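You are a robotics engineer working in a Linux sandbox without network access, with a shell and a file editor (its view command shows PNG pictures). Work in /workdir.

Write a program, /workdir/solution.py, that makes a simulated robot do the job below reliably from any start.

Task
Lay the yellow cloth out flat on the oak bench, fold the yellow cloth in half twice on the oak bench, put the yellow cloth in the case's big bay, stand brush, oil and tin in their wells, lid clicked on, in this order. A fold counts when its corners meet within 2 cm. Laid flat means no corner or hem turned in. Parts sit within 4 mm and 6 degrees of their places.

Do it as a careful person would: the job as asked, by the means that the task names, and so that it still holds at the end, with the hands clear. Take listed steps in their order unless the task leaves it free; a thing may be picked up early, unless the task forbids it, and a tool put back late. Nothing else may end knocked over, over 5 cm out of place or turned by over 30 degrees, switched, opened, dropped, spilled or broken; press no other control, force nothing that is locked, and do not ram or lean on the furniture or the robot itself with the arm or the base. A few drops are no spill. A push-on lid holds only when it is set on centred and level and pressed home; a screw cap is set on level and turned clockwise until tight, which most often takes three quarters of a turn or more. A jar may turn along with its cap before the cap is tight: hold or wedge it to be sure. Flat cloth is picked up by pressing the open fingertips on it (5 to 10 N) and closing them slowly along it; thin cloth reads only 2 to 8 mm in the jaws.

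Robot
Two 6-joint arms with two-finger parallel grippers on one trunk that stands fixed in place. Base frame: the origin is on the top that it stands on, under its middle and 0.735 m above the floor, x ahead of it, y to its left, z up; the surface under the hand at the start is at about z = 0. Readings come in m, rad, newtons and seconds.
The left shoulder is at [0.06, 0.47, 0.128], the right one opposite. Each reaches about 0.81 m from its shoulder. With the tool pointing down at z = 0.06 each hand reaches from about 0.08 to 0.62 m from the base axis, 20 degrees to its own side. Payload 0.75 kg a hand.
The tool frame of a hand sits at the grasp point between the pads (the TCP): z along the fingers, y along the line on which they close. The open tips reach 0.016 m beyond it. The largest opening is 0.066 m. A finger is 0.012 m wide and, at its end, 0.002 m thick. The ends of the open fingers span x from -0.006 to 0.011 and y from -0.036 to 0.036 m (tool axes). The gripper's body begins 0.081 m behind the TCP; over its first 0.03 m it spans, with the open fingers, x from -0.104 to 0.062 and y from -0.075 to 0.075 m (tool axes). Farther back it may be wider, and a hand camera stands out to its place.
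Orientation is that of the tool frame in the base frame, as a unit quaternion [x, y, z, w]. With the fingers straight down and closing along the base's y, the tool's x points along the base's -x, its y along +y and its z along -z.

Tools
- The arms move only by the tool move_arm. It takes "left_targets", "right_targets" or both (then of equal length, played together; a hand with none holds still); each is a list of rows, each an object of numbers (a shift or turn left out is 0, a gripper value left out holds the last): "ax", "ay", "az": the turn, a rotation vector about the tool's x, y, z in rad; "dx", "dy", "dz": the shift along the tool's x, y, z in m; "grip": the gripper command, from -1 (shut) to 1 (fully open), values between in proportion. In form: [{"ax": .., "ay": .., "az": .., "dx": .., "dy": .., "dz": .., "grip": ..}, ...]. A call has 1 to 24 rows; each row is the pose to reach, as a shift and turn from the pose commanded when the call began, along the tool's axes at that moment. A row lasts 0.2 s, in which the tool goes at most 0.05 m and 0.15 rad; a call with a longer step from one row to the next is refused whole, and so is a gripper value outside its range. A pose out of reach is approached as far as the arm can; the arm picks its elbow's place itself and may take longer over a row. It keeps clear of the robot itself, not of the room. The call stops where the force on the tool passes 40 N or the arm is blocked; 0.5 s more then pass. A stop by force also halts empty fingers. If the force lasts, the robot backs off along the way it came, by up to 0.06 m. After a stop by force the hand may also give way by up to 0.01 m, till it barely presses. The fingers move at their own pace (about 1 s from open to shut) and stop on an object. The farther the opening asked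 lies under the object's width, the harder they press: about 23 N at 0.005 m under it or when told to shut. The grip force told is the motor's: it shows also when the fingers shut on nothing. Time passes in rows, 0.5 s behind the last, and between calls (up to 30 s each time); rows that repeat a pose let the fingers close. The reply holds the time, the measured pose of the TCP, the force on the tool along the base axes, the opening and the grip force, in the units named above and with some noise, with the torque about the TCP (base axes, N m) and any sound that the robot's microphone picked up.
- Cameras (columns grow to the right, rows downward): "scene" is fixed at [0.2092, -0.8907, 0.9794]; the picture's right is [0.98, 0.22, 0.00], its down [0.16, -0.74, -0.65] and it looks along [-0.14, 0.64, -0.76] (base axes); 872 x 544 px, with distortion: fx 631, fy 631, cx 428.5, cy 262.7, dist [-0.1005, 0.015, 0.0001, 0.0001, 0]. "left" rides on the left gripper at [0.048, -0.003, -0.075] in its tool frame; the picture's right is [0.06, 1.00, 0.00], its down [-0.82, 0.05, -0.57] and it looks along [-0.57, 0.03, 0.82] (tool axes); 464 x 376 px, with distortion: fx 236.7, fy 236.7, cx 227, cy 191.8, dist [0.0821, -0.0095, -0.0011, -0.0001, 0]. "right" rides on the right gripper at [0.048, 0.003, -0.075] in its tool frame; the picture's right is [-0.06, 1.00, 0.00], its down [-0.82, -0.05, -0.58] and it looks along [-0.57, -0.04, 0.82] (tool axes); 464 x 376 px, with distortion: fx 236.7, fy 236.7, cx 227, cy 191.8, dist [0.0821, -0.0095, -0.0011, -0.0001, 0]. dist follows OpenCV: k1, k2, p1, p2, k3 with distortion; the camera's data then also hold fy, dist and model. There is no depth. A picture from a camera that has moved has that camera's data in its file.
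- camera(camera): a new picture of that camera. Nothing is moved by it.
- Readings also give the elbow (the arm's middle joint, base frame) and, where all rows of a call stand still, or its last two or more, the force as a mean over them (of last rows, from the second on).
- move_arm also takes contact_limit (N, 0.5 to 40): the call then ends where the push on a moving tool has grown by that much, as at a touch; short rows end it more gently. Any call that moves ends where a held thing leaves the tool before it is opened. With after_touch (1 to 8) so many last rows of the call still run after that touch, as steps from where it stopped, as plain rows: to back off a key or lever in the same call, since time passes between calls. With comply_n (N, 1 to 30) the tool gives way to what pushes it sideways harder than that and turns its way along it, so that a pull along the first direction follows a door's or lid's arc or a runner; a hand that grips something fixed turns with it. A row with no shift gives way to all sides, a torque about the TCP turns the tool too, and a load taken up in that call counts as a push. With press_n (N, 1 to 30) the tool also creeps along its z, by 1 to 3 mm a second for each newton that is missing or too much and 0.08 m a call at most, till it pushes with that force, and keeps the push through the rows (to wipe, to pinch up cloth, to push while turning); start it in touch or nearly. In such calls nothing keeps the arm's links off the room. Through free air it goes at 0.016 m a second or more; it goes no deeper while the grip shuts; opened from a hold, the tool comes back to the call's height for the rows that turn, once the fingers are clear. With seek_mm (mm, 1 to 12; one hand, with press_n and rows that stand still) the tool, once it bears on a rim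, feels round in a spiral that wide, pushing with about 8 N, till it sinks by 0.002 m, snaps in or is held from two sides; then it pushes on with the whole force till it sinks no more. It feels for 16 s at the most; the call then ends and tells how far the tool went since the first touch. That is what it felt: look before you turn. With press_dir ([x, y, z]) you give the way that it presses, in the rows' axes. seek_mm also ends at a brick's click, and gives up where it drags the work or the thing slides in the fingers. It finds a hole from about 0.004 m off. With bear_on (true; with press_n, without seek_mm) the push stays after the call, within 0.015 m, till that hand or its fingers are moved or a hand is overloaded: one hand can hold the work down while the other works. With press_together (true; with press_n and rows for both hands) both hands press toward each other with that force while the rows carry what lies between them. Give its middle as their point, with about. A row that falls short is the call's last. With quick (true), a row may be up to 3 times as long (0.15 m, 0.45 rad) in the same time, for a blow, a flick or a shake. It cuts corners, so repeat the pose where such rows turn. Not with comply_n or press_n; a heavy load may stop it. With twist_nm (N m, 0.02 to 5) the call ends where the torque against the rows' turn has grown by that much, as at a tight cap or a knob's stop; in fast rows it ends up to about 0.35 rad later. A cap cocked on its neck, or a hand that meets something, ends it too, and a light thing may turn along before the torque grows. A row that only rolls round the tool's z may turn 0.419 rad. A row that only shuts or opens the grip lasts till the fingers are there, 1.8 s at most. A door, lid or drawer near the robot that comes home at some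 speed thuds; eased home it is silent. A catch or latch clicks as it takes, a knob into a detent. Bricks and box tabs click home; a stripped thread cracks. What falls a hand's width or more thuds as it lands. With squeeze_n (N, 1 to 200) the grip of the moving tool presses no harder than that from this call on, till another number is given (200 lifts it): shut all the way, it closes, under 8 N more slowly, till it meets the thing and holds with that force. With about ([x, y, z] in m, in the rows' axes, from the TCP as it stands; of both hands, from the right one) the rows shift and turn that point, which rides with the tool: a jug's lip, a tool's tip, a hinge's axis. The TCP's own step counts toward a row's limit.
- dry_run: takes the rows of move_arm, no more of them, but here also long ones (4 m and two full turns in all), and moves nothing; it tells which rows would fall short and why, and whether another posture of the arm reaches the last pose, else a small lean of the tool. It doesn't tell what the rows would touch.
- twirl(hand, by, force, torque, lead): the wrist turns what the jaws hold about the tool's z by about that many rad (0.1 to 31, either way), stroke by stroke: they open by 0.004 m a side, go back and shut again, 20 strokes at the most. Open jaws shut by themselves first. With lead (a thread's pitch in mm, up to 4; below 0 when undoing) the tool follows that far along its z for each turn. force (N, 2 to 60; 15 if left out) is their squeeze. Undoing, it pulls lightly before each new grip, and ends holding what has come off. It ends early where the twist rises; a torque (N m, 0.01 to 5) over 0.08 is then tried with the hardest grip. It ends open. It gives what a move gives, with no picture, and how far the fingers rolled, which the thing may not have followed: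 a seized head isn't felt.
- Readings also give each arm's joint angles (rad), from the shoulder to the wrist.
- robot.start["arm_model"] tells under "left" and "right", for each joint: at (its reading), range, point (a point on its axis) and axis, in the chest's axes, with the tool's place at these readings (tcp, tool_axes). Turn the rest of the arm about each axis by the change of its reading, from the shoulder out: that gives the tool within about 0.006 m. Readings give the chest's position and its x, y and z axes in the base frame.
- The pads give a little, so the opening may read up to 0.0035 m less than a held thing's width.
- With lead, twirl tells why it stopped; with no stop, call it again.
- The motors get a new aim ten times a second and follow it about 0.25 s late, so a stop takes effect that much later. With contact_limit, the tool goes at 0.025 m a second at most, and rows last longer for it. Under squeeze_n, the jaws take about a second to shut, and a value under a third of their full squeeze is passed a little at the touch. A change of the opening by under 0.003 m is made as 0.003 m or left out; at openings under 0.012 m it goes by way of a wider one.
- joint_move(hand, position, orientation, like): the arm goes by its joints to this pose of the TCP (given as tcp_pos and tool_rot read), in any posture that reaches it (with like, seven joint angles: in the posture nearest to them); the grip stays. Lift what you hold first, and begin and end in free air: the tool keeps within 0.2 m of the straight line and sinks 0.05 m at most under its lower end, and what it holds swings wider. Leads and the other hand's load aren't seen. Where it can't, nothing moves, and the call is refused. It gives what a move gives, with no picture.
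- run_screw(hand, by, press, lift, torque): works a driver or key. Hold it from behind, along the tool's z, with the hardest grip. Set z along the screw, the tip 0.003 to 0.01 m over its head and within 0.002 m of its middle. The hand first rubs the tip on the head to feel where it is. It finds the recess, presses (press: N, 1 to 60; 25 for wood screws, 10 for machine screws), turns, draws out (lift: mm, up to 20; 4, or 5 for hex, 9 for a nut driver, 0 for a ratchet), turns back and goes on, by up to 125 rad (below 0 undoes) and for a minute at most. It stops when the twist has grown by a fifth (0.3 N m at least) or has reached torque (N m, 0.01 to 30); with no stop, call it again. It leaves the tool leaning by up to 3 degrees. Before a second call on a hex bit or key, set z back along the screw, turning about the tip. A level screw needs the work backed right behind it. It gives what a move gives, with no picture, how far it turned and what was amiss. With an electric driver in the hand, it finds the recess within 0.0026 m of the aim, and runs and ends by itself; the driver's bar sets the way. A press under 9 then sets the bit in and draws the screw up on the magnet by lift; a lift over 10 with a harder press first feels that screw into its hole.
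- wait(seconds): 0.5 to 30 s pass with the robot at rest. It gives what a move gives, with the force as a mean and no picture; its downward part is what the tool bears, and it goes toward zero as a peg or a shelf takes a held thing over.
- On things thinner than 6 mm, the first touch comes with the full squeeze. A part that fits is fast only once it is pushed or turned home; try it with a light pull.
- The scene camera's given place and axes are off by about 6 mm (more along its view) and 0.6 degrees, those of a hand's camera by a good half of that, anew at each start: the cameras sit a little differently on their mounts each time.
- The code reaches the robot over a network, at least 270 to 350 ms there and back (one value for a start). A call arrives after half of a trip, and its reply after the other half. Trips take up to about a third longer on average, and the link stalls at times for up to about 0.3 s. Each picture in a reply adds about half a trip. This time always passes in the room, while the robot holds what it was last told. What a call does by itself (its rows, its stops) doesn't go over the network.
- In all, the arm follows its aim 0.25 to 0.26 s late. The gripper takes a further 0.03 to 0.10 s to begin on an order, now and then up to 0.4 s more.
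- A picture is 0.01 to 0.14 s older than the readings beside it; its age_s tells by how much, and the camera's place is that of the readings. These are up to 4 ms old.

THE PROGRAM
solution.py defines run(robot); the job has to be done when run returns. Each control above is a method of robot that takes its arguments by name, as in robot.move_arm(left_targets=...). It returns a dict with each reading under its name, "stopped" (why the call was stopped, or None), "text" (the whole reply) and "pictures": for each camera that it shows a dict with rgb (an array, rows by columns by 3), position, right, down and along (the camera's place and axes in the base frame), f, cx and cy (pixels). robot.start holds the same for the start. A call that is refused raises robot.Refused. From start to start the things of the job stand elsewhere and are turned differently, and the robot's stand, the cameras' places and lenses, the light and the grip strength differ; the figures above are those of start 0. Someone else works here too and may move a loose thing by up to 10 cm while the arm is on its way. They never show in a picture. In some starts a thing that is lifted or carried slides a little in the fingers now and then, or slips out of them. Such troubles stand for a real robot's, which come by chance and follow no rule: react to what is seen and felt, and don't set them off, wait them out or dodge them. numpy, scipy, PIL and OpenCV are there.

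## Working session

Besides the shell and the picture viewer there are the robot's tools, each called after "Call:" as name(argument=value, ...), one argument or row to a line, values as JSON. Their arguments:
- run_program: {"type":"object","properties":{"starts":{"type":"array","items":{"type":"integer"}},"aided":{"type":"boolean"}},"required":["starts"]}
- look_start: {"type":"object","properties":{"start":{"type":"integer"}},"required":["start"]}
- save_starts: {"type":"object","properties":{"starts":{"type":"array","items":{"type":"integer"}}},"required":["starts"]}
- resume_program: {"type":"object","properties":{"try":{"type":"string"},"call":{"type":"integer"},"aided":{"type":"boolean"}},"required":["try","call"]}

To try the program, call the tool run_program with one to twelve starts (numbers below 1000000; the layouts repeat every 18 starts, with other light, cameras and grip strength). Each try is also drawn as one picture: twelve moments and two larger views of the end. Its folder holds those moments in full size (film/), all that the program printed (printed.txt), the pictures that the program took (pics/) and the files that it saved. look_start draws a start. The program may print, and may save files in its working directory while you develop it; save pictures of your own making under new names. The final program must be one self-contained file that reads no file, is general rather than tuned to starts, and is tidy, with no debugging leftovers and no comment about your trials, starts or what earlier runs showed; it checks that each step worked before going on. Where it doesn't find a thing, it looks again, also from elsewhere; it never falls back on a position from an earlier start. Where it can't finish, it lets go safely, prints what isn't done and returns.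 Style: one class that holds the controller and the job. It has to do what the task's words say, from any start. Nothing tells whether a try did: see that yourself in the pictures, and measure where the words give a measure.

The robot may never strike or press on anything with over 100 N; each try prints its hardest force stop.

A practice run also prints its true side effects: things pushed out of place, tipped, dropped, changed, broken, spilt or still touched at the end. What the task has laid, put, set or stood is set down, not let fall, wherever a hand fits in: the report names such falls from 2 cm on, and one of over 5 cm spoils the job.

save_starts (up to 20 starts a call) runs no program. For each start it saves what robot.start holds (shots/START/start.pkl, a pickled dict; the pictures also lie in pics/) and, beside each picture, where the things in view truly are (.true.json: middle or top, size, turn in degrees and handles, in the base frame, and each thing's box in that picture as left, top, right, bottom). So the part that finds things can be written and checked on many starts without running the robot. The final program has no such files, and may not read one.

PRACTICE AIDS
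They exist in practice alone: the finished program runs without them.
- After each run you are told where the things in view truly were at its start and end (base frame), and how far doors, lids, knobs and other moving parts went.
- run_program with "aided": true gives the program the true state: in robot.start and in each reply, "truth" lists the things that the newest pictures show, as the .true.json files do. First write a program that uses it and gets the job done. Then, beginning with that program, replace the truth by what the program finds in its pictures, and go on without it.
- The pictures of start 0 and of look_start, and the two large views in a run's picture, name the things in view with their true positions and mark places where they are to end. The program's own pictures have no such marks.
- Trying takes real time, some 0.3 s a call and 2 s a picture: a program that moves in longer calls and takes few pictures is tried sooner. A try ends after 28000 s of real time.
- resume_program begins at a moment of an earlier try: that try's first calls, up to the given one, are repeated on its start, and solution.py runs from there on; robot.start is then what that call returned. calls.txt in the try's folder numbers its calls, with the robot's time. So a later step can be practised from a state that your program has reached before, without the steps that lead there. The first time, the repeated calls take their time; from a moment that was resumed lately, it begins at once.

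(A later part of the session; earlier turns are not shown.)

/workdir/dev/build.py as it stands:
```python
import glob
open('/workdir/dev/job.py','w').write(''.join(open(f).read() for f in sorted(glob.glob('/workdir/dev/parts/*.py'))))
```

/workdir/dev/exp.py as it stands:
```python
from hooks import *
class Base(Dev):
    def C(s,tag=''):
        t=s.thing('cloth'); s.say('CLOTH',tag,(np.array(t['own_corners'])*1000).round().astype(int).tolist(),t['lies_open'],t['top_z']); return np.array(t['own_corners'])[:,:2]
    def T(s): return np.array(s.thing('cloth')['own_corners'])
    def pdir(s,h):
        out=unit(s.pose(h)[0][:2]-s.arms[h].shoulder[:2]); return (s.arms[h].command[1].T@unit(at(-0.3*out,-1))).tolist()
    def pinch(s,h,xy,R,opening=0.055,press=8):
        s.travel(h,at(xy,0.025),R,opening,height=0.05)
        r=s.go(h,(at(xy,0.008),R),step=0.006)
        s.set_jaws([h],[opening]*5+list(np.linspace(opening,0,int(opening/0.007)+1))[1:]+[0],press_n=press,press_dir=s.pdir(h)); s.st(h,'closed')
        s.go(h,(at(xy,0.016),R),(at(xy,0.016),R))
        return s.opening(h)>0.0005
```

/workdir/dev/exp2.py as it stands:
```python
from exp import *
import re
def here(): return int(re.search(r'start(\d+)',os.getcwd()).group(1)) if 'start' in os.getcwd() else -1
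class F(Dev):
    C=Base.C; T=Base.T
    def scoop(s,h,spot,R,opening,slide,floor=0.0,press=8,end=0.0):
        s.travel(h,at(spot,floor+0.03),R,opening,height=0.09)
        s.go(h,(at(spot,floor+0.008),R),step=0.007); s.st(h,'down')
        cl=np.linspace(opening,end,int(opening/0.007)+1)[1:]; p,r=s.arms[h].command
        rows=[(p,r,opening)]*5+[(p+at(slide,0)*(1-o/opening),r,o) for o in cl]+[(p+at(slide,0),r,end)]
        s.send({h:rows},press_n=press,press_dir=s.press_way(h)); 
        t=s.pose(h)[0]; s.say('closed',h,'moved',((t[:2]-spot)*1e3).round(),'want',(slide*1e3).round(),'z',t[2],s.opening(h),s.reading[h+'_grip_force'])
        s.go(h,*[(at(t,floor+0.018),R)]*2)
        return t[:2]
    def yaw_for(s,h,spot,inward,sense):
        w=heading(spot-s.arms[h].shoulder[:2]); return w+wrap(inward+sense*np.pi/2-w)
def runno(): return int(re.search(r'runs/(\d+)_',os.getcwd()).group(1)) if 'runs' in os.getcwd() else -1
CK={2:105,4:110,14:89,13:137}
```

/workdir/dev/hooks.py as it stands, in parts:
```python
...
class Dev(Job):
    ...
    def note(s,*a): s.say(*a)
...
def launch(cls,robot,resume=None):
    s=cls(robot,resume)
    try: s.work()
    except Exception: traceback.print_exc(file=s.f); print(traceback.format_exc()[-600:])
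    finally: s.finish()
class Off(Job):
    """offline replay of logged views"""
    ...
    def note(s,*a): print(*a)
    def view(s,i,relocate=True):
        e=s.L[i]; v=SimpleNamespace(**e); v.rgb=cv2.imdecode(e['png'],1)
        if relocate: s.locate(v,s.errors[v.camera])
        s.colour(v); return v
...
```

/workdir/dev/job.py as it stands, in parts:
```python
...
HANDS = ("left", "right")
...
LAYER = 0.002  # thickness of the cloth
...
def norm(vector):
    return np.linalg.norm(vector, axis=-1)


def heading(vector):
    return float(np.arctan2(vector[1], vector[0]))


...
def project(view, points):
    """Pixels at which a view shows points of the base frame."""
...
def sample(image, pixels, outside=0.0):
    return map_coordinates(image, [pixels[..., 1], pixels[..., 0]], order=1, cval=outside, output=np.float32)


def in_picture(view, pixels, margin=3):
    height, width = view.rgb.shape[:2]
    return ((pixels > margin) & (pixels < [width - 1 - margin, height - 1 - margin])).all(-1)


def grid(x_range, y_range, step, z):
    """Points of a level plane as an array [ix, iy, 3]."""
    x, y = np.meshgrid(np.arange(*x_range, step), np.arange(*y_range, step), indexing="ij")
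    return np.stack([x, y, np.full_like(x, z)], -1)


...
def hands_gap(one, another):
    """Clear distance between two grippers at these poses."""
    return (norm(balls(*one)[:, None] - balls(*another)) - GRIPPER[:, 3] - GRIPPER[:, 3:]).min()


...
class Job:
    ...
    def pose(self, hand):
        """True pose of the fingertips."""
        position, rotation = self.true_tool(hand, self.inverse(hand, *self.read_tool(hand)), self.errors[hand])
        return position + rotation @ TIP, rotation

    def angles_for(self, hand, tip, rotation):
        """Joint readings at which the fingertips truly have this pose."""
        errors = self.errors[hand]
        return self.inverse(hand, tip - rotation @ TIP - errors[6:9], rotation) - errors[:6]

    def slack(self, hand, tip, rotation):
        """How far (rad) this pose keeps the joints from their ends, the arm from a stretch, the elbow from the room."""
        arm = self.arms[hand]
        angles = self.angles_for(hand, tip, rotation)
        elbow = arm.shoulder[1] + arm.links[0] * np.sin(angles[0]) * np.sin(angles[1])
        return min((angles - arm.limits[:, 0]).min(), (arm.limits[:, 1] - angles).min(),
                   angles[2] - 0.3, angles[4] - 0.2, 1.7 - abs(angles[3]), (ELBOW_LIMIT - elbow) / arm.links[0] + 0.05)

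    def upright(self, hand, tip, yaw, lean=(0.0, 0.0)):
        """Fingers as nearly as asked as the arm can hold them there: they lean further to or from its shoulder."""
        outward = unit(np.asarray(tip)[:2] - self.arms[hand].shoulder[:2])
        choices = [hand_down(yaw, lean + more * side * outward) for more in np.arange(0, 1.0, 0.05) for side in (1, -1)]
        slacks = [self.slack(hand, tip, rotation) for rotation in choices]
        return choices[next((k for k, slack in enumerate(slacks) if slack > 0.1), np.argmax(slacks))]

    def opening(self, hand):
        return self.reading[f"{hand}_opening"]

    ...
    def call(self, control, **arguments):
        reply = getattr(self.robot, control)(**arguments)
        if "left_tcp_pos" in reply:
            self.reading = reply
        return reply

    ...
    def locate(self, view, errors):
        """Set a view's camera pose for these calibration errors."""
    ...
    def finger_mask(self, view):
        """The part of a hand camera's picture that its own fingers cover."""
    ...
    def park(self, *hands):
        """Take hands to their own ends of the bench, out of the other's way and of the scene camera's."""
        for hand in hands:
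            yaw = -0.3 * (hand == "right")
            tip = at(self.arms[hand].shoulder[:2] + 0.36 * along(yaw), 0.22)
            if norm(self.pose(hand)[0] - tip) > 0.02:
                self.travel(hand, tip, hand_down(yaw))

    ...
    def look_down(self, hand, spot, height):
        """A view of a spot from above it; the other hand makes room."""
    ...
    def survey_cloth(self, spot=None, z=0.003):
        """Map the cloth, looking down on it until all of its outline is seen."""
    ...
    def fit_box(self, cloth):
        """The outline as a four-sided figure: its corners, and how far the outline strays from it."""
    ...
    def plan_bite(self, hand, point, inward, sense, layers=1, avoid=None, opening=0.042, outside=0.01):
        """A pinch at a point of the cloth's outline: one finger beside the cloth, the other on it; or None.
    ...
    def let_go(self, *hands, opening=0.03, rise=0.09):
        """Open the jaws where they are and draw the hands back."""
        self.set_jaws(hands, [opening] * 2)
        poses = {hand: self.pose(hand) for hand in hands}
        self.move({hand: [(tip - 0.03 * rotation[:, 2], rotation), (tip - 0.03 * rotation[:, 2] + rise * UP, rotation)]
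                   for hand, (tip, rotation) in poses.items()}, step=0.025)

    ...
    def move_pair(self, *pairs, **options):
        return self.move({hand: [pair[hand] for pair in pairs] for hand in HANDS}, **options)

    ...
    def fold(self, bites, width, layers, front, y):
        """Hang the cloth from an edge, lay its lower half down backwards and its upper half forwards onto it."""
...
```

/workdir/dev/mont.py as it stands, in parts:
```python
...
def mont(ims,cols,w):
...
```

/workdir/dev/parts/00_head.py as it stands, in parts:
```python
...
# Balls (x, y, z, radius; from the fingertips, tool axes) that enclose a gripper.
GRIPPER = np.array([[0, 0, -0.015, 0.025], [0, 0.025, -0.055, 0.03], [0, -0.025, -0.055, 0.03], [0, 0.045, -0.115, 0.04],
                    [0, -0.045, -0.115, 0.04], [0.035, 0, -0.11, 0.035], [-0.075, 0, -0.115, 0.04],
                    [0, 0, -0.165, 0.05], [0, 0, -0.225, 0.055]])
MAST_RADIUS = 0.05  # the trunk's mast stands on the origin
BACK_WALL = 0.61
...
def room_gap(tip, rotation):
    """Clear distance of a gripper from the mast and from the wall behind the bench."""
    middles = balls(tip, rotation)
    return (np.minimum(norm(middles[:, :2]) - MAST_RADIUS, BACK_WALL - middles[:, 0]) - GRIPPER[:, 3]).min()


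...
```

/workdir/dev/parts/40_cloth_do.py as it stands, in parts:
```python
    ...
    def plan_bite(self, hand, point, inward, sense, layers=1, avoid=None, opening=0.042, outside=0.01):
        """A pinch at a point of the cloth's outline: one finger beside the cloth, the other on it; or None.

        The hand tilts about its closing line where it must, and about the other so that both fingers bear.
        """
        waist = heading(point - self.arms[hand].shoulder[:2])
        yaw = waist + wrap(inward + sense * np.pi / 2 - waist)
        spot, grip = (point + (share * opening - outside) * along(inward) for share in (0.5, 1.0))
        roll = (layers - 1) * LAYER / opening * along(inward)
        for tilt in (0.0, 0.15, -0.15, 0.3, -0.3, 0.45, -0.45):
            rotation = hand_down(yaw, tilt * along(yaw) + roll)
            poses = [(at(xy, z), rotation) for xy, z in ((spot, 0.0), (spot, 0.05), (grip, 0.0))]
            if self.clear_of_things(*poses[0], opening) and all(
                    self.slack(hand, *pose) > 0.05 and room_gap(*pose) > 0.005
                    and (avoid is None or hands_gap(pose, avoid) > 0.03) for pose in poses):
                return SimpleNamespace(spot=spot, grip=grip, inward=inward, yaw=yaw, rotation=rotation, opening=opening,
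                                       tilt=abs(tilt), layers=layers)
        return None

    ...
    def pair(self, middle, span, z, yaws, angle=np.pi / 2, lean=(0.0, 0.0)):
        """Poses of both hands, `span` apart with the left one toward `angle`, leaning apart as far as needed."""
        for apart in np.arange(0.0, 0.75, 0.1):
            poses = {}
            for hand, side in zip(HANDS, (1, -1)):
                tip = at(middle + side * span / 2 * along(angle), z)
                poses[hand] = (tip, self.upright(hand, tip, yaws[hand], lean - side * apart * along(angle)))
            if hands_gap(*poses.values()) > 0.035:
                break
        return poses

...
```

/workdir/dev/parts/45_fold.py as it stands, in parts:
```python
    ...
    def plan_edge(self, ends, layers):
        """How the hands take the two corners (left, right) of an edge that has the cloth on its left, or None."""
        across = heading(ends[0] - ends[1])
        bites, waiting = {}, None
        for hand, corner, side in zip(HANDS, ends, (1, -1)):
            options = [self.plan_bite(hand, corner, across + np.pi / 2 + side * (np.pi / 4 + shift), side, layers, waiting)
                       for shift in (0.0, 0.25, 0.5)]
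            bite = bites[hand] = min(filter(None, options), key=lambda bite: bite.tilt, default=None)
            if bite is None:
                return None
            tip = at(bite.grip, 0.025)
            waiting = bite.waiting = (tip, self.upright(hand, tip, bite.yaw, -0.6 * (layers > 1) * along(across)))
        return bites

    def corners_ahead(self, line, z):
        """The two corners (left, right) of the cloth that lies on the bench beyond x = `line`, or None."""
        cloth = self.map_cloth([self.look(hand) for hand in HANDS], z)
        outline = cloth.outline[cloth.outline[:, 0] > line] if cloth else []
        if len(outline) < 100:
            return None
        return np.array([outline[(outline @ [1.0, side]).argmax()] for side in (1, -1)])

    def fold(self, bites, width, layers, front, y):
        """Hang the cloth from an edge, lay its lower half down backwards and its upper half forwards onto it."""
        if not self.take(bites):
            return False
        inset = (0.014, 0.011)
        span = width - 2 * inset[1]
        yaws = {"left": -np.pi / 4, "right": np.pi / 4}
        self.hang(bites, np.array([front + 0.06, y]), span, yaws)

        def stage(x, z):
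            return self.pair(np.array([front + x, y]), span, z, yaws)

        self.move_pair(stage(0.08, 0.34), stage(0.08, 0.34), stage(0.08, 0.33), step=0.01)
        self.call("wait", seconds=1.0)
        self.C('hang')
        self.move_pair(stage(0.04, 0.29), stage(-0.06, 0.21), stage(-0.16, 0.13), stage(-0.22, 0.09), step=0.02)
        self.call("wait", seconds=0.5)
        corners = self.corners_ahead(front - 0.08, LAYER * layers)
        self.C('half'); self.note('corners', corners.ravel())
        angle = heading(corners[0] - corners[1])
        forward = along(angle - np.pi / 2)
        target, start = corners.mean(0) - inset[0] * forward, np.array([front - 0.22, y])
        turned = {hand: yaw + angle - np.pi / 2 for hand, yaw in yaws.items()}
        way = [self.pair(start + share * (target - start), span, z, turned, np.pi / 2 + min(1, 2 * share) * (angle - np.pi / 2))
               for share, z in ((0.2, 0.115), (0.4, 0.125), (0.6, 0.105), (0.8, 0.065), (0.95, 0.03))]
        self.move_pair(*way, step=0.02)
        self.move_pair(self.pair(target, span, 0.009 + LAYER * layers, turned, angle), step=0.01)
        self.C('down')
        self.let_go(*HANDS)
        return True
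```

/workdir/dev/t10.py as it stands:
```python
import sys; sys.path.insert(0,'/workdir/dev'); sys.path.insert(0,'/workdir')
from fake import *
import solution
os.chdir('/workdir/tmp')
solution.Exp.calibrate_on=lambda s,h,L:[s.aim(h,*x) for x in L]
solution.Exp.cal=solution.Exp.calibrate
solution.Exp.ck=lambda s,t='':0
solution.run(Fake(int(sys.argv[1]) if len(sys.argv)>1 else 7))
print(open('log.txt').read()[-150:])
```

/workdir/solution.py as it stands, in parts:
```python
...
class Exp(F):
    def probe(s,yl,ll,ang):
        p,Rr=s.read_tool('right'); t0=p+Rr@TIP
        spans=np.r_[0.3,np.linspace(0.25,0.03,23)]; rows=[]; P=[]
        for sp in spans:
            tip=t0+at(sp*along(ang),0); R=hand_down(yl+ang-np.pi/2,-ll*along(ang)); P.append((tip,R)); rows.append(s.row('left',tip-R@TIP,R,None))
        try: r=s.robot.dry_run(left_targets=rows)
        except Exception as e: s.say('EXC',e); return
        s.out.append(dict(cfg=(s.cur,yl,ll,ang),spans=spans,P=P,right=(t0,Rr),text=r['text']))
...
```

Call:
resume_program(
  try="014_start2",
  call=105,
  aided=true,
)

```text
start 2: the program ran to its end; ended at 313 s after 112 calls; force stops 0; side effects: none; picture: runs/025_start2/film.png
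truly, at the start (base frame, m): yellow cloth middle [0.191, 0.071, 0.016], its own corners [[0.175, 0.096, 0.001], [0.123, 0.018, 0.001], [0.254, -0.007, 0.001], [0.268, 0.199, 0.002]], 30% lying open; case's big bay top [0.287, -0.29, 0.005], turned -90.0 degrees; small wax tin middle [0.169, 0.306, 0.013], turned -39.0 degrees; small oil bottle middle [0.013, 0.286, 0.04], turned 151.0 degrees; round polish brush middle [0.383, 0.238, 0.032], turned 80.0 degrees; small wax tin lid middle [0.306, 0.433, 0.006], turned -13.0 degrees; small carton of corners middle [0.59, -0.481, 0.025], turned -86.0 degrees; small carton of zip pulls middle [0.59, -0.403, 0.029], turned -90.0 degrees; small carton of sliders middle [0.59, -0.325, 0.033], turned -93.0 degrees; small carton of clasps middle [0.59, 0.409, 0.029], turned -93.0 degrees; small carton of toggles middle [0.59, 0.331, 0.025], turned -85.0 degrees; small carton of strap ends middle [0.59, 0.487, 0.033], turned -91.0 degrees; care case middle [0.24, -0.29, 0.016], turned -90.0 degrees; small carton of key rings middle [0.59, 0.565, 0.025], turned -86.0 degrees
truly, at the end (base frame, m): yellow cloth middle [0.33, 0.023, 0.001], its own corners [[0.176, -0.134, 0.001], [0.477, -0.119, 0.007], [0.484, 0.185, 0.005], [0.178, 0.166, 0.009]], 97% lying open; oak bench top [0.225, 0.035, 0.0], turned -90.0 degrees; case's big bay top [0.287, -0.29, 0.005], turned -90.0 degrees; small wax tin middle [0.169, 0.306, 0.013], turned -39.0 degrees; small oil bottle middle [0.013, 0.286, 0.04], turned 151.0 degrees; round polish brush middle [0.383, 0.238, 0.032], turned 80.0 degrees; small wax tin lid middle [0.306, 0.433, 0.006], turned -13.0 degrees; care case middle [0.24, -0.29, 0.016], turned -90.0 degrees; small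 carton of toggles middle [0.59, 0.331, 0.025], turned -85.0 degrees; small carton of clasps middle [0.59, 0.409, 0.029], turned -93.0 degrees; small carton of strap ends middle [0.59, 0.487, 0.033], turned -91.0 degrees; small carton of sliders middle [0.59, -0.325, 0.033], turned -93.0 degrees; small carton of key rings middle [0.59, 0.565, 0.025], turned -86.0 degrees
```

```bash
cd /workdir; cat > tmp/r.py <<'E'
import sys,re; sys.path.insert(0,'/workdir/dev')
from hooks import *
o=pickle.load(open('runs/025_start2/probe.pkl','rb')); D=[]
for k,x in enumerate(o):
    t=x['text']; m=re.search(r'row (\d+): the arm would meet the other arm; short by ([\d.]+)',t)
    if k%10==0: print('\nright yaw %.1f lean %.2f:'%x['cfg'][0],end=' ')
    if m:
        i=int(m.group(1))-1; sp=x['spans'][i]+float(m.group(2)); tip,R=x['P'][i]; tip=tip+[0,float(m.group(2)),0]
        print('%3d(%3d)'%(sp*1e3,1e3*hands_gap((tip,R),x['right'])),end=' '); D.append(((tip,R),x['right']))
    else: print('   ok   ' if 'every' in t else '   --   ',end=' ')
pickle.dump(D,open('tmp/D.pkl','wb'))
E
echo "cols: left yaw -1.57,-.79,0,.79,1.37 x lean 0,.45"; python3 tmp/r.py
```

```text
cols: left yaw -1.57,-.79,0,.79,1.37 x lean 0,.45

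right yaw 1.6 lean 0.00: 144(-63)  95(-52) 142(-40)  75(-41) 140(-53)  74(-59) 137(-45)  74(-53) 137(-38)  75(-45) 
right yaw 1.6 lean 0.45:  88(-54)    ok     87(-33)    ok     86(-45)    ok     83(-35)    ok     83(-28)    ok    
right yaw 0.8 lean 0.00: 125(-53)  94(-28) 105(-65)  41(-59)  82(-59)    ok     81(-49)    ok     79(-55)    ok    
right yaw 0.8 lean 0.45:  40(-52)    ok       ok       ok       ok       ok       ok       ok       ok       ok    
right yaw 0.0 lean 0.00: 121(-66)  92(-39) 104(-39)  40(-38)  81(-64)    ok     80(-60)    ok     78(-54)    ok    
right yaw 0.0 lean 0.45:  60(-66)    ok     58(-34)    ok     56(-53)    ok     54(-39)    ok     53(-37)    ok    
right yaw -0.8 lean 0.00: 119(-50)  90(-19) 100(-57)  39(-58)  80(-57)    ok     77(-59)    ok     76(-52)    ok    
right yaw -0.8 lean 0.45:  39(-55)    ok       ok       ok       ok       ok       ok       ok       ok       ok    
right yaw -1.4 lean 0.00: 117(-64)  88(-28)  98(-37)  34(-43)  78(-68)    ok     76(-45)    ok     75(-56)    ok    
right yaw -1.4 lean 0.45:  40(-57)    ok       ok       ok       ok       ok       ok       ok       ok       ok    
```

```bash
cd /workdir; cat > tmp/r.py <<'E'
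import sys,re; sys.path.insert(0,'/workdir/dev')
from hooks import *
from mont import mont
G=np.array([[0,0,-0.012,0.016],[0,0.017,-0.04,0.024],[0,-0.017,-0.04,0.024],[0,0.02,-0.075,0.027],[0,-0.02,-0.075,0.027],
 [0,0.052,-0.108,0.028],[0,-0.052,-0.108,0.028],[0,0.018,-0.112,0.033],[0,-0.018,-0.112,0.033],[0.047,0,-0.098,0.018],[-0.078,0,-0.112,0.032],[-0.04,0,-0.135,0.025],[0,0,-0.16,0.04],[0,0,-0.215,0.045]])
ims=[]
for run,hs in (('024_start2',HANDS),('015_start2',('left',)),('016_start4',('left',)),('017_start14',HANDS),('017_start14',())):
    o=Off(run); v=o.view(len(o.L)-1)
    for h in hs:
        tip,R=o.pose(h); B=tip+G[:,:3]@R.T; c=project(v,tip-0.11*R[:,2]); k=v.lens[0,0]/((tip-v.pos)@v.rot[:,2]); r=int(k*0.15); S=500/(2*r)
        im=cv2.resize(cv2.getRectSubPix(v.rgb[...,::-1].copy(),(2*r,2*r),tuple(c)),(500,500),interpolation=cv2.INTER_CUBIC); im=(255*(im/255.)**0.6).astype(np.uint8)
        for b,rad in zip(B,G[:,3]):
            p=(project(v,b)-c)*S+250; cv2.circle(im,(int(p[0]),int(p[1])),int(rad*v.lens[0,0]/((b-v.pos)@v.rot[:,2])*S),(0,255,0),1)
        ims.append((im,run+h))
cv2.imwrite('tmp/a.png',mont(ims,3,560))
E
python3 tmp/r.py
```

```text
(no output)
```

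View /workdir/tmp/a.png

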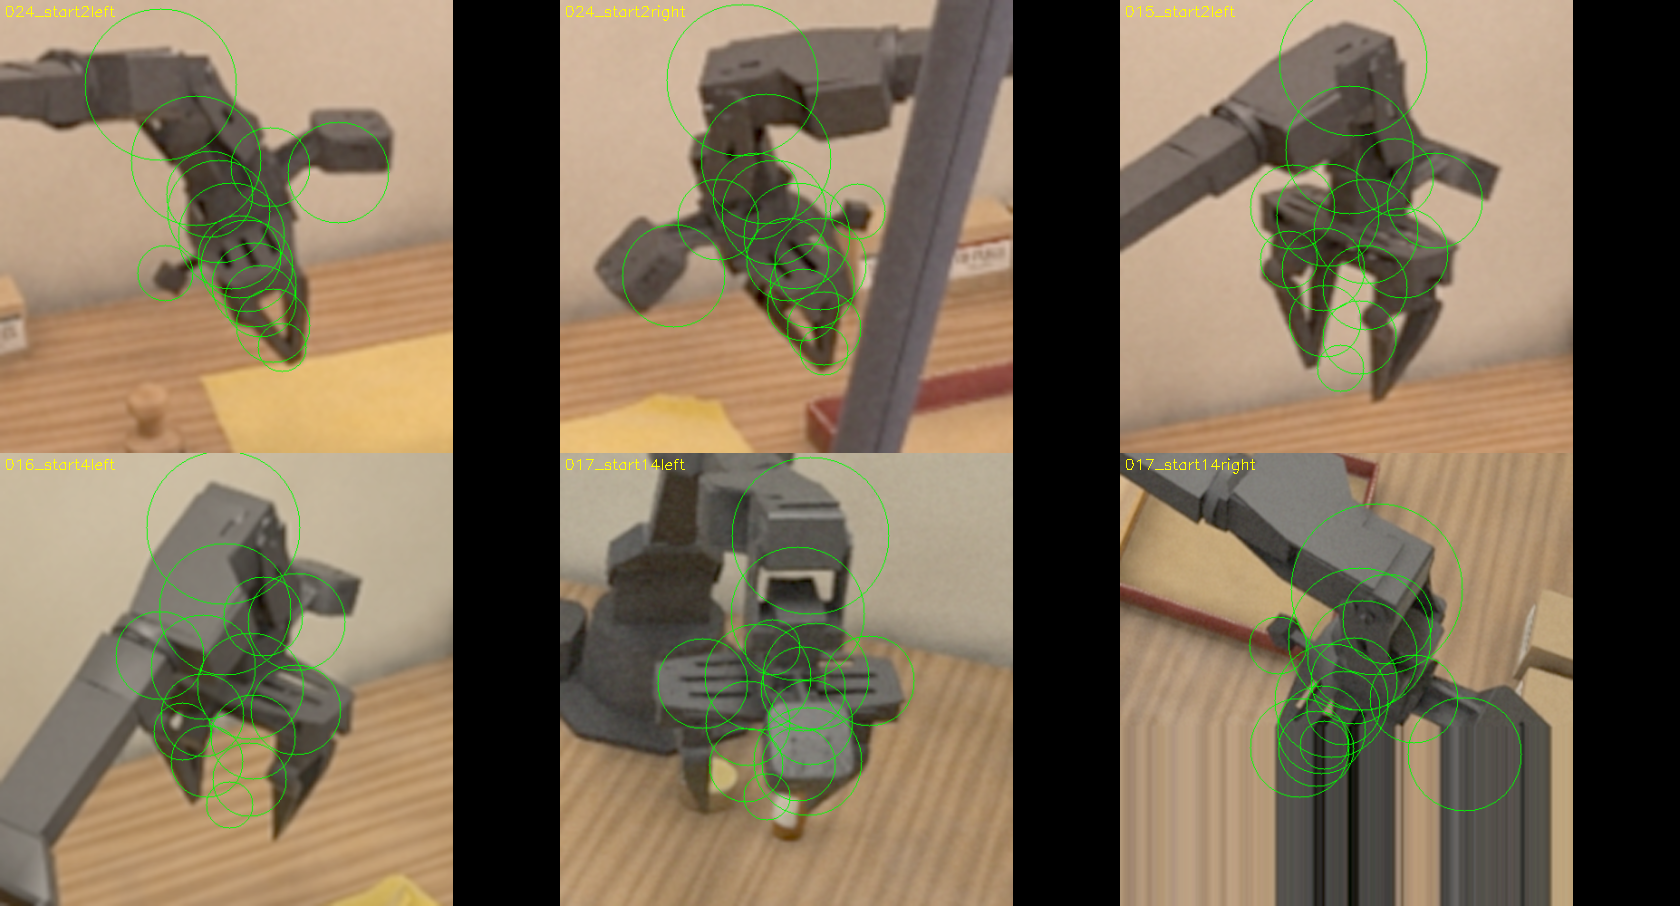

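```bash
cd /workdir; python3 - <<'E'
s=open('dev/parts/00_head.py').read()
a=s.index("GRIPPER = np.array("); b=s.index("MAST_RADIUS")
s=s[:a]+'''GRIPPER = np.array([[0, 0, -0.014, 0.018], [0.047, 0, -0.098, 0.018], [-0.085, 0, -0.125, 0.034], [-0.04, 0, -0.135, 0.025],
                    [0, 0, -0.16, 0.04], [0, 0, -0.215, 0.045]]
                   + [[0, side * y, z, radius] for side in (1, -1) for y, z, radius in
                      ((0.022, -0.04, 0.026), (0.03, -0.075, 0.027), (0.052, -0.108, 0.028), (0.018, -0.112, 0.033))])
'''+s[b:]
open('dev/parts/00_head.py','w').write(s)
s=open('dev/parts/40_cloth_do.py').read()
s=s.replace("hands_gap(pose, avoid) > 0.03)","hands_gap(pose, avoid) > 0.015)").replace("hands_gap(*poses.values()) > 0.035","hands_gap(*poses.values()) > 0.03").replace("room_gap(*pose) > 0.005","room_gap(*pose) > 0.012")
open('dev/parts/40_cloth_do.py','w').write(s)
s=open('dev/parts/45_fold.py').read()
s=s.replace("-0.6 * (layers > 1)","-0.8 * (layers > 1)")
open('dev/parts/45_fold.py','w').write(s)
E
python3 dev/build.py; cat > tmp/r.py <<'E'
import sys; sys.path.insert(0,'/workdir/dev')
from hooks import *
o=Off('014_start2')
for y in (-0.12,-0.10,-0.07,-0.04):
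  for x in (0.28,0.30,0.32,0.34,0.36):
    b=o.plan_edge([np.array([x,y]),np.array([x-.155,y])],2)
    print((x,y),b and [(b[h].tilt,round(float(b[h].yaw),2)) for h in HANDS],end=' | ')
  print()
for x in (.16,.3,.46):
  for z in (.01,.09,.34):
    p=o.pair(np.array([x,0]),.133,z,{'left':-.785,'right':.785}); print(x,z,[(p[h][1][:,2].round(2),round(o.slack(h,*p[h]),2),round(room_gap(*p[h]),3)) for h in HANDS],hands_gap(*p.values()).round(3))
E
python3 tmp/r.py
```

```text
(0.28, -0.12) [(0.45, -2.11), (0.0, -0.79)] | (0.3, -0.12) [(0.45, -1.86), (0.0, -0.79)] | (0.32, -0.12) [(0.45, -1.86), (0.0, -0.79)] | (0.34, -0.12) None | (0.36, -0.12) None | 
(0.28, -0.1) [(0.3, -2.11), (0.0, -0.79)] | (0.3, -0.1) [(0.3, -1.86), (0.0, -0.79)] | (0.32, -0.1) [(0.3, -1.86), (0.0, -0.79)] | (0.34, -0.1) [(0.45, -1.86), (0.0, -0.79)] | (0.36, -0.1) [(0.45, -1.86), (0.0, -0.79)] | 
(0.28, -0.07) [(0.15, -2.36), (0.0, -0.79)] | (0.3, -0.07) [(0.15, -2.11), (0.0, -0.79)] | (0.32, -0.07) [(0.15, -1.86), (0.0, -0.79)] | (0.34, -0.07) [(0.3, -2.11), (0.0, -0.79)] | (0.36, -0.07) [(0.3, -1.86), (0.0, -0.79)] | 
(0.28, -0.04) [(0.0, -2.36), (0.0, -0.79)] | (0.3, -0.04) [(0.0, -2.36), (0.0, -0.79)] | (0.32, -0.04) [(0.0, -2.36), (0.0, -0.79)] | (0.34, -0.04) [(0.15, -2.36), (0.0, -0.79)] | (0.36, -0.04) [(0.15, -2.11), (0.0, -0.79)] | 
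0.16 0.01 [(array([-0.  , -0.39, -0.92]), np.float64(0.24), np.float64(0.066)), (array([ 0.  ,  0.39, -0.92]), np.float64(0.29), np.float64(0.066))] 0.052
0.16 0.09 [(array([-0.  , -0.39, -0.92]), np.float64(0.49), np.float64(0.066)), (array([ 0.  ,  0.39, -0.92]), np.float64(0.55), np.float64(0.066))] 0.052
0.16 0.34 [(array([-0.  , -0.39, -0.92]), np.float64(0.51), np.float64(0.066)), (array([ 0.  ,  0.39, -0.92]), np.float64(0.6), np.float64(0.066))] 0.052
0.3 0.01 [(array([-0.  , -0.39, -0.92]), np.float64(0.42), np.float64(0.196)), (array([ 0.  ,  0.39, -0.92]), np.float64(0.48), np.float64(0.196))] 0.052
0.3 0.09 [(array([-0.  , -0.39, -0.92]), np.float64(0.64), np.float64(0.196)), (array([ 0.  ,  0.39, -0.92]), np.float64(0.7), np.float64(0.196))] 0.052
0.3 0.34 [(array([-0.  , -0.3 , -0.96]), np.float64(0.16), np.float64(0.193)), (array([ 0.03,  0.34, -0.94]), np.float64(0.22), np.float64(0.191))] 0.03
0.46 0.01 [(array([-0.  , -0.39, -0.92]), np.float64(0.53), np.float64(0.056)), (array([ 0.  ,  0.39, -0.92]), np.float64(0.52), np.float64(0.056))] 0.052
0.46 0.09 [(array([-0.  , -0.39, -0.92]), np.float64(0.61), np.float64(0.056)), (array([ 0.  ,  0.39, -0.92]), np.float64(0.61), np.float64(0.056))] 0.052
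0.46 0.34 [(array([ 0.4 , -0.4 , -0.83]), np.float64(0.11), np.float64(0.116)), (array([ 0.43,  0.43, -0.8 ]), np.float64(0.19), np.float64(0.121))] 0.072
```

```bash
cd /workdir; cat >> dev/exp2.py <<'E'
class G(F):
    def pinch(s,h,b):
        r=Dev.pinch(s,h,b); s.say('pinch',h,b.spot,'yaw',round(b.yaw,2),'tilt',b.tilt,r,s.opening(h),'corner dist',(norm(s.T()-s.pose(h)[0])*1e3).round()); return r
    def gaps(s,tag):
        T=s.T(); s.C(tag); s.say('GAPS',tag,[(i,j,int(norm(T[i]-T[j])*1e3)) for i,j in combinations(range(4),2) if norm(T[i]-T[j])<0.15])
    def box(s,spot,z):
        i0=len(s.views); cl=s.survey_cloth(spot,z); b=s.fit_box(cl); s.say('area',cl.area,b and (b.sides,b.bulge,b.blunt)); s.maps.append(dict(views=range(i0,len(s.views)),tips=None,truth=s.T())); return cl,b
E
cat > solution.py <<'E'
import sys; sys.path.insert(0,'/workdir/dev')
from exp2 import *
class Exp(G):
    def work(s):
        s.maps=[]; c=s.C()
        if here()<0: s.case=np.array([.24,-.29,0]); c=np.array([[.47,.18],[.47,-.12],[.17,-.12],[.17,.18]]); Exp.corners_ahead=lambda s,l,z:np.array([[l+.08,.1],[l+.08,-.05]])
        mid=c.mean(0)
        ends=[c[np.argmax((c-mid)@[1,sg])] for sg in (1,-1)]
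        s.fold(s.plan_edge(ends,1),0.30,1,0.32,0.06); s.gaps('fold1')
        cl,b=s.box(np.array([0.24,0.05]),0.005); s.ck('fold1')
        ends=[b.tips[np.argmax(b.tips@d)] for d in ([1,-1],[-1,-1])]
        if here()<0: ends=[np.array([.32,-.1]),np.array([.165,-.1])]
        s.fold(s.plan_edge(ends,2),0.155,2,0.37,0.0); s.gaps('fold2')
        cl,b=s.box(np.array([0.3,0.0]),0.008); s.ck('fold2')
        ends=[b.tips[np.argmax(b.tips@d)] for d in ([1,1],[1,-1])]; m=(ends[0]+ends[1])/2; p=cl.outline[norm(cl.outline-m).argmin()]
        bite=s.plan_bite('right',p,heading(ends[0]-ends[1])+np.pi/2,-1,4,opening=0.05); s.park('left')
        if s.pinch('right',bite):
            P=lambda x,y,z:(np.array([x,y,z]),s.upright('right',np.array([x,y,z]),np.pi/2))
            s.go('right',(at(bite.grip-[.03,0],.1),bite.rotation),P(.24,-.05,.22),P(.21,-.29,.22),step=0.025); s.call('wait',seconds=1.0); s.gaps('hang'); s.pic('scene')
            s.go('right',P(.21,-.29,.16),P(.27,-.29,.09),P(.33,-.29,.035),P(.345,-.29,.02),step=0.015); s.let_go('right'); s.gaps('bay')
            s.look_down('right',np.array([.287,-.29]),0.2)
def run(robot): launch(Exp,robot,f'/workdir/runs/014_start{here()}/ck_{CK[here()]}.pkl' if here()>=0 else None)
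E
python3 dev/t10.py
```

```text
8]   pic 15 right look_down ([[0.174, 0.025, 0.001], [0.156, -0.068, 0.001], [0.34, -0.016, 0.001], [0.203, 0.177, 0.001]], 0.37)
[80 t=138 rt=8] END
```

Call:
resume_program(
  try="014_start2",
  call=105,
  aided=true,
)

```text
start 2: the program ran to its end; ended at 291 s after 17 calls; force stops 0; side effects: care cloth is still touched; picture: runs/026_start2/film.png
truly, at the start (base frame, m): yellow cloth middle [0.191, 0.071, 0.016], its own corners [[0.175, 0.096, 0.001], [0.123, 0.018, 0.001], [0.254, -0.007, 0.001], [0.268, 0.199, 0.002]], 30% lying open; case's big bay top [0.287, -0.29, 0.005], turned -90.0 degrees; small wax tin middle [0.169, 0.306, 0.013], turned -39.0 degrees; small oil bottle middle [0.013, 0.286, 0.04], turned 151.0 degrees; round polish brush middle [0.383, 0.238, 0.032], turned 80.0 degrees; small wax tin lid middle [0.306, 0.433, 0.006], turned -13.0 degrees; small carton of corners middle [0.59, -0.481, 0.025], turned -86.0 degrees; small carton of zip pulls middle [0.59, -0.403, 0.029], turned -90.0 degrees; small carton of sliders middle [0.59, -0.325, 0.033], turned -93.0 degrees; small carton of clasps middle [0.59, 0.409, 0.029], turned -93.0 degrees; small carton of toggles middle [0.59, 0.331, 0.025], turned -85.0 degrees; small carton of strap ends middle [0.59, 0.487, 0.033], turned -91.0 degrees; care case middle [0.24, -0.29, 0.016], turned -90.0 degrees; small carton of key rings middle [0.59, 0.565, 0.025], turned -86.0 degrees
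truly, at the end (base frame, m): yellow cloth middle [0.173, 0.052, 0.027], its own corners [[0.304, -0.109, 0.003], [0.1, -0.07, 0.098], [0.101, 0.199, 0.11], [0.309, 0.189, 0.008]], 71% lying open; oak bench top [0.225, 0.035, 0.0], turned -90.0 degrees; case's big bay top [0.287, -0.29, 0.005], turned -90.0 degrees; small wax tin middle [0.169, 0.306, 0.013], turned -39.0 degrees; small oil bottle middle [0.013, 0.286, 0.04], turned 151.0 degrees; round polish brush middle [0.383, 0.238, 0.032], turned 80.0 degrees; small wax tin lid middle [0.306, 0.433, 0.006], turned -13.0 degrees; care case middle [0.24, -0.29, 0.016], turned -90.0 degrees
Traceback (most recent call last):
  File "/workdir/dev/hooks.py", line 62, in launch
    try: s.work()
         ~~~~~~^^
  File "solution.py", line 9, in work
    s.fold(s.plan_edge(ends,1),0.30,1,0.32,0.06); s.gaps('fold1')
    ~~~~~~^^^^^^^^^^^^^^^^^^^^^^^^^^^^^^^^^^^^^^
  File "/workdir/dev/job.py", line 1119, in fold
    self.C('half'); self.note('corners', corners.ravel())
                                         ^^^^^^^^^^^^^
AttributeError: 'NoneType' object has no attribute 'ravel'
```

Call:
resume_program(
  try="014_start14",
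  call=89,
  aided=true,
)

```text
start 14: the program ran to its end; ended at 231 s after 17 calls; force stops 0; side effects: care cloth is still touched; picture: runs/027_start14/film.png
truly, at the start (base frame, m): yellow cloth middle [0.25, 0.006, 0.016], its own corners [[0.222, 0.043, 0.001], [0.184, -0.024, 0.001], [0.31, -0.057, 0.001], [0.319, 0.133, 0.002]], 30% lying open; oak bench top [0.225, 0.035, 0.0], turned -90.0 degrees; case's big bay top [0.287, -0.29, 0.005], turned -90.0 degrees; small wax tin middle [0.15, 0.326, 0.013], turned -158.0 degrees; small oil bottle middle [0.229, 0.303, 0.04], turned -89.0 degrees; round polish brush middle [0.45, 0.31, 0.032], turned 25.0 degrees; small wax tin lid middle [0.22, 0.422, 0.006], turned -60.0 degrees; small carton of corners middle [0.59, -0.481, 0.025], turned -86.0 degrees; small carton of zip pulls middle [0.59, -0.403, 0.029], turned -90.0 degrees; small carton of sliders middle [0.59, -0.325, 0.033], turned -93.0 degrees; care case middle [0.24, -0.29, 0.016], turned -90.0 degrees; small carton of toggles middle [0.59, 0.331, 0.025], turned -85.0 degrees; small carton of clasps middle [0.59, 0.409, 0.029], turned -93.0 degrees
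truly, at the end (base frame, m): yellow cloth middle [0.172, 0.072, 0.029], its own corners [[0.272, 0.238, 0.001], [0.284, -0.071, 0.001], [0.098, -0.078, 0.112], [0.104, 0.196, 0.1]], 68% lying open; oak bench top [0.225, 0.035, 0.0], turned -90.0 degrees; case's big bay top [0.287, -0.29, 0.005], turned -90.0 degrees; small wax tin middle [0.15, 0.326, 0.013], turned -158.0 degrees; small oil bottle middle [0.229, 0.303, 0.04], turned -89.0 degrees; round polish brush middle [0.45, 0.31, 0.032], turned 25.0 degrees; small wax tin lid middle [0.22, 0.422, 0.006], turned -60.0 degrees; care case middle [0.24, -0.29, 0.016], turned -90.0 degrees
Traceback (most recent call last):
  File "/workdir/dev/hooks.py", line 62, in launch
    try: s.work()
         ~~~~~~^^
  File "solution.py", line 9, in work
    s.fold(s.plan_edge(ends,1),0.30,1,0.32,0.06); s.gaps('fold1')
    ~~~~~~^^^^^^^^^^^^^^^^^^^^^^^^^^^^^^^^^^^^^^
  File "/workdir/dev/job.py", line 1119, in fold
    self.C('half'); self.note('corners', corners.ravel())
                                         ^^^^^^^^^^^^^
AttributeError: 'NoneType' object has no attribute 'ravel'
```

```bash
cd /workdir; for r in 026_start2 027_start14; do grep -E "CLOTH|pinch|!" runs/$r/log.txt | grep -v "stops so far" | cut -d']' -f2- | cut -c1-130; done; python3 dev/show.py 2,14 all 4 420
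```

```text
 CLOTH  [[176, -134, 1], [477, -119, 7], [484, 185, 5], [178, 166, 9]] 0.97 0.009
 pinch left [0.476  0.1774] yaw -0.81 tilt 0.0 True 0.0015 corner dist [406. 280.  18. 274.]
 pinch right [ 0.4694 -0.111 ] yaw 0.76 tilt 0.0 True 0.002 corner dist [274.  10. 263. 381.]
 CLOTH hang [[365, -101, 55], [398, -69, 339], [398, 201, 348], [369, 198, 54]] 0.18 0.35
 CLOTH half [[304, -109, 3], [100, -70, 98], [101, 199, 110], [309, 189, 8]] 0.71 0.11
 CLOTH  [[171, 160, 1], [194, -142, 2], [503, -116, 12], [470, 179, 7]] 0.96 0.012
 pinch left [0.4631 0.1704] yaw -0.67 tilt 0.0 True 0.0019 corner dist [275. 387. 277.  10.]
 pinch right [ 0.4944 -0.1091] yaw 0.9 tilt 0.0 True 0.0016 corner dist [402. 279.  18. 252.]
 CLOTH hang [[372, 249, 68], [361, -51, 39], [394, -79, 344], [400, 197, 344]] 0.18 0.349
 CLOTH half [[272, 238, 1], [284, -71, 1], [98, -78, 112], [104, 196, 101]] 0.68 0.112
```

View /workdir/tmp/a.png

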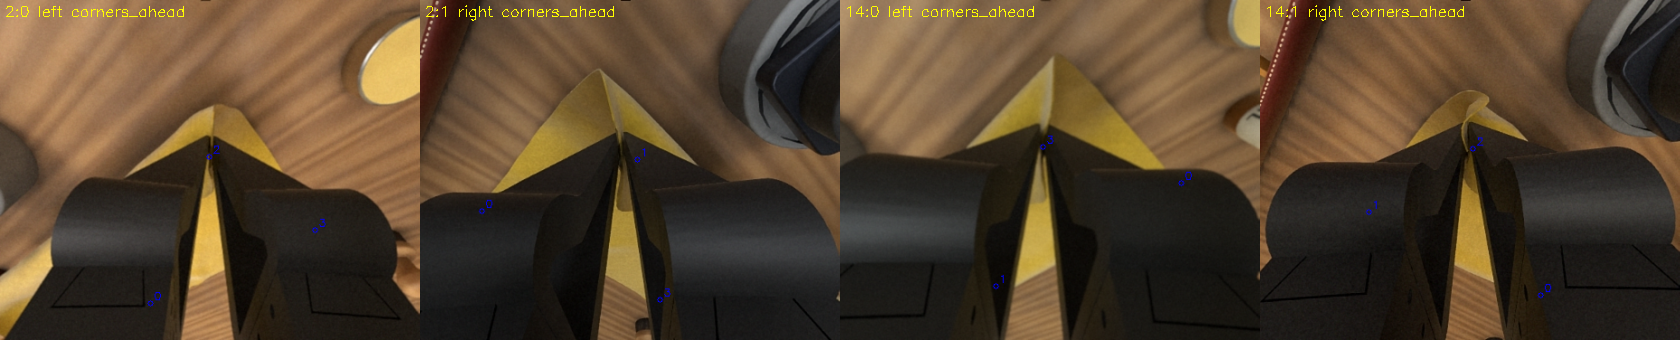

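```bash
cd /workdir; cat > tmp/r.py <<'E'
import sys; sys.path.insert(0,'/workdir/dev')
from hooks import *
o=Off('026_start2'); v0=o.view(0)
def view(h,tip,R):
    v=copy.copy(v0); v.camera=h; v.angles=o.angles_for(h,tip,R); o.locate(v,o.errors[h]); v.m=o.finger_mask(v); return v
for width,x0 in ((.3,.14),(.155,.2)):
  print('width',width)
  for z in (.11,.14):
   for yaw in (.8,1.1,1.35,1.57):
    row=[]
    for fw in (0,.3,.5,.7):
      span=width-.022; p=o.pair(np.array([x0,.03]),span,z,{'left':-yaw,'right':yaw},lean=np.array([fw,0])); V=[view(h,*p[h]) for h in HANDS]
      G=grid((x0+.29-z-.035,x0+.29-z+.036),(.03+width/2-.035,.03+width/2+.036),.01,.003).reshape(-1,3); res=[]
      for v in V:
        px=project(v,G); t=(x0+.02-v.pos[0])/(G[:,0]-v.pos[0]); hit=v.pos+t[:,None]*(G-v.pos); occ=(t>0)&(hit[:,2]<z+.015)&(abs(hit[:,1]-.03)<span/2+.02)
        res.append(in_picture(v,px,8)&(sample(v.m,px)<.5)&~occ)
      row.append('%3d/%3d(ap%.1f)'%(res[0].mean()*100,(res[0]|res[1]).mean()*100,-p['left'][1][1,2]))
    print(z,yaw,*row)
im=v0.rgb[...,::-1].copy(); im[o.finger_mask(v0)>0,1]+=60; cv2.imwrite('tmp/a.png',im)
E
python3 tmp/r.py
```

```text
width 0.3
0.11 0.8   7/  7(ap-0.0)  51/ 51(ap-0.0)  60/ 60(ap-0.0)  59/ 59(ap-0.0)
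0.11 1.1  75/ 75(ap-0.0) 100/100(ap-0.0)  85/ 85(ap-0.0)  76/ 76(ap-0.0)
0.11 1.35  76/ 76(ap-0.0) 100/100(ap-0.0)  96/ 96(ap-0.0)  90/ 90(ap-0.0)
0.11 1.57  37/ 37(ap-0.0) 100/100(ap-0.0) 100/100(ap-0.0)  95/ 95(ap-0.0)
0.14 0.8  37/ 37(ap-0.0)  59/ 59(ap-0.0)  56/ 56(ap-0.0)  54/ 54(ap-0.0)
0.14 1.1  93/ 93(ap-0.0)  84/ 84(ap-0.0)  75/ 75(ap-0.0)  68/ 68(ap-0.0)
0.14 1.35 100/100(ap-0.0)  96/ 96(ap-0.0)  89/ 89(ap-0.0)  81/ 81(ap-0.0)
0.14 1.57  93/ 93(ap-0.0) 100/100(ap-0.0)  95/ 95(ap-0.0)  87/ 87(ap-0.0)
width 0.155
0.11 0.8  53/ 53(ap0.4) 100/100(ap0.4) 100/100(ap0.4) 100/100(ap0.4)
0.11 1.1  43/ 43(ap0.5)  85/ 85(ap0.5)  98/ 98(ap0.5)  76/ 76(ap0.4)
0.11 1.35  12/ 57(ap0.5)  64/ 76(ap0.5)  56/ 56(ap0.5)  37/ 37(ap0.4)
0.11 1.57   4/100(ap0.5)  25/ 89(ap0.5)  18/ 51(ap0.5)   0/ 32(ap0.5)
0.14 0.8  95/ 95(ap0.4) 100/100(ap0.4)  98/ 98(ap0.4)  85/ 85(ap0.4)
0.14 1.1  68/ 68(ap0.5)  92/ 92(ap0.5)  67/ 67(ap0.5)  28/ 28(ap0.4)
0.14 1.35  42/ 92(ap0.5)  45/ 46(ap0.5)  28/ 28(ap0.5)   7/  7(ap0.4)
0.14 1.57  17/100(ap0.5)  12/ 60(ap0.5)   1/ 17(ap0.5)   0/  9(ap0.5)
```

View /workdir/tmp/a.png

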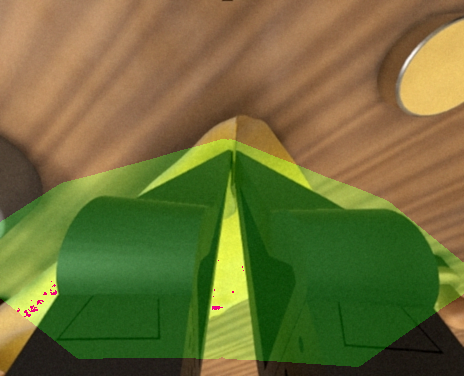

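```bash
cd /workdir; python3 - <<'E'
s=open('dev/parts/45_fold.py').read()
a=s.index("        self.move_pair(stage(0.08, 0.34)"); b=s.index("        angle = heading(corners[0]")
s=s[:a]+'''        self.call("wait", seconds=1.0)
        self.C('hang')
        looking = {hand: side * (1.35 if layers == 1 else 0.8) for hand, side in zip(HANDS, (-1, 1))}
        self.move_pair(stage(0.06, 0.3), stage(-0.03, 0.225), stage(-0.12, 0.16),
                       self.pair(np.array([front - 0.18, y]), span, 0.115, looking, lean=np.array([0.3, 0.0])), step=0.02)
        self.call("wait", seconds=0.5)
        corners = self.corners_ahead(front - 0.08, LAYER * layers)
        self.C('half'); self.note('corners', corners.ravel())
'''+s[b:]
s=s.replace("np.array([front - 0.22, y])","np.array([front - 0.18, y])").replace("np.array([front + 0.06, y]), span, yaws","np.array([front + 0.1, y]), span, yaws")
s=s.replace("((0.2, 0.115), (0.4, 0.125), (0.6, 0.105), (0.8, 0.065), (0.95, 0.03))","((0.3, 0.125), (0.55, 0.105), (0.8, 0.06), (0.95, 0.03))")
open('dev/parts/45_fold.py','w').write(s)
E
python3 dev/build.py; python3 dev/t10.py
```

```text
8]   pic 15 right look_down ([[0.174, 0.025, 0.001], [0.156, -0.068, 0.001], [0.34, -0.016, 0.001], [0.203, 0.177, 0.001]], 0.37)
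[78 t=133 rt=8] END
```

Call:
resume_program(
  try="014_start2",
  call=105,
  aided=true,
)

```text
start 2: the program ran to its end; ended at 313 s after 27 calls; force stops 1, the hardest at 52 N; side effects: none; picture: runs/028_start2/film.png
truly, at the start (base frame, m): yellow cloth middle [0.191, 0.071, 0.016], its own corners [[0.175, 0.096, 0.001], [0.123, 0.018, 0.001], [0.254, -0.007, 0.001], [0.268, 0.199, 0.002]], 30% lying open; case's big bay top [0.287, -0.29, 0.005], turned -90.0 degrees; small wax tin middle [0.169, 0.306, 0.013], turned -39.0 degrees; small oil bottle middle [0.013, 0.286, 0.04], turned 151.0 degrees; round polish brush middle [0.383, 0.238, 0.032], turned 80.0 degrees; small wax tin lid middle [0.306, 0.433, 0.006], turned -13.0 degrees; small carton of corners middle [0.59, -0.481, 0.025], turned -86.0 degrees; small carton of zip pulls middle [0.59, -0.403, 0.029], turned -90.0 degrees; small carton of sliders middle [0.59, -0.325, 0.033], turned -93.0 degrees; small carton of clasps middle [0.59, 0.409, 0.029], turned -93.0 degrees; small carton of toggles middle [0.59, 0.331, 0.025], turned -85.0 degrees; small carton of strap ends middle [0.59, 0.487, 0.033], turned -91.0 degrees; care case middle [0.24, -0.29, 0.016], turned -90.0 degrees; small carton of key rings middle [0.59, 0.565, 0.025], turned -86.0 degrees
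truly, at the end (base frame, m): yellow cloth middle [0.279, -0.01, 0.004], its own corners [[0.406, -0.093, 0.003], [0.342, -0.17, 0.015], [0.359, 0.119, 0.01], [0.262, 0.169, 0.007]], 53% lying open; oak bench top [0.225, 0.035, 0.0], turned -90.0 degrees; case's big bay top [0.287, -0.29, 0.005], turned -90.0 degrees; small wax tin middle [0.169, 0.306, 0.013], turned -39.0 degrees; small oil bottle middle [0.013, 0.286, 0.04], turned 151.0 degrees; round polish brush middle [0.383, 0.238, 0.032], turned 80.0 degrees; small wax tin lid middle [0.306, 0.433, 0.006], turned -13.0 degrees; small carton of strap ends middle [0.59, 0.487, 0.033], turned -91.0 degrees; small carton of clasps middle [0.59, 0.409, 0.029], turned -93.0 degrees; small carton of key rings middle [0.59, 0.565, 0.025], turned -86.0 degrees; small carton of toggles middle [0.59, 0.331, 0.025], turned -85.0 degrees; care case middle [0.24, -0.29, 0.016], turned -90.0 degrees; small carton of sliders middle [0.59, -0.325, 0.033], turned -93.0 degrees
(most recent call last):
  File "/workdir/dev/hooks.py", line 62, in launch
    try: s.work()
         ~~~~~~^^
  File "solution.py", line 13, in work
    s.fold(s.plan_edge(ends,2),0.155,2,0.37,0.0); s.gaps('fold2')
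    ~~~~~~^^^^^^^^^^^^^^^^^^^^^^^^^^^^^^^^^^^^^^
  File "/workdir/dev/job.py", line 1103, in fold
    if not self.take(bites):
           ~~~~~~~~~^^^^^^^
  File "/workdir/dev/job.py", line 935, in take
    self.make_room("right", (at(bites["left"].spot, 0.05), bites["left"].rotation))
                                ~~~~~^^^^^^^^
TypeError: 'NoneType' object is not subscriptable
```

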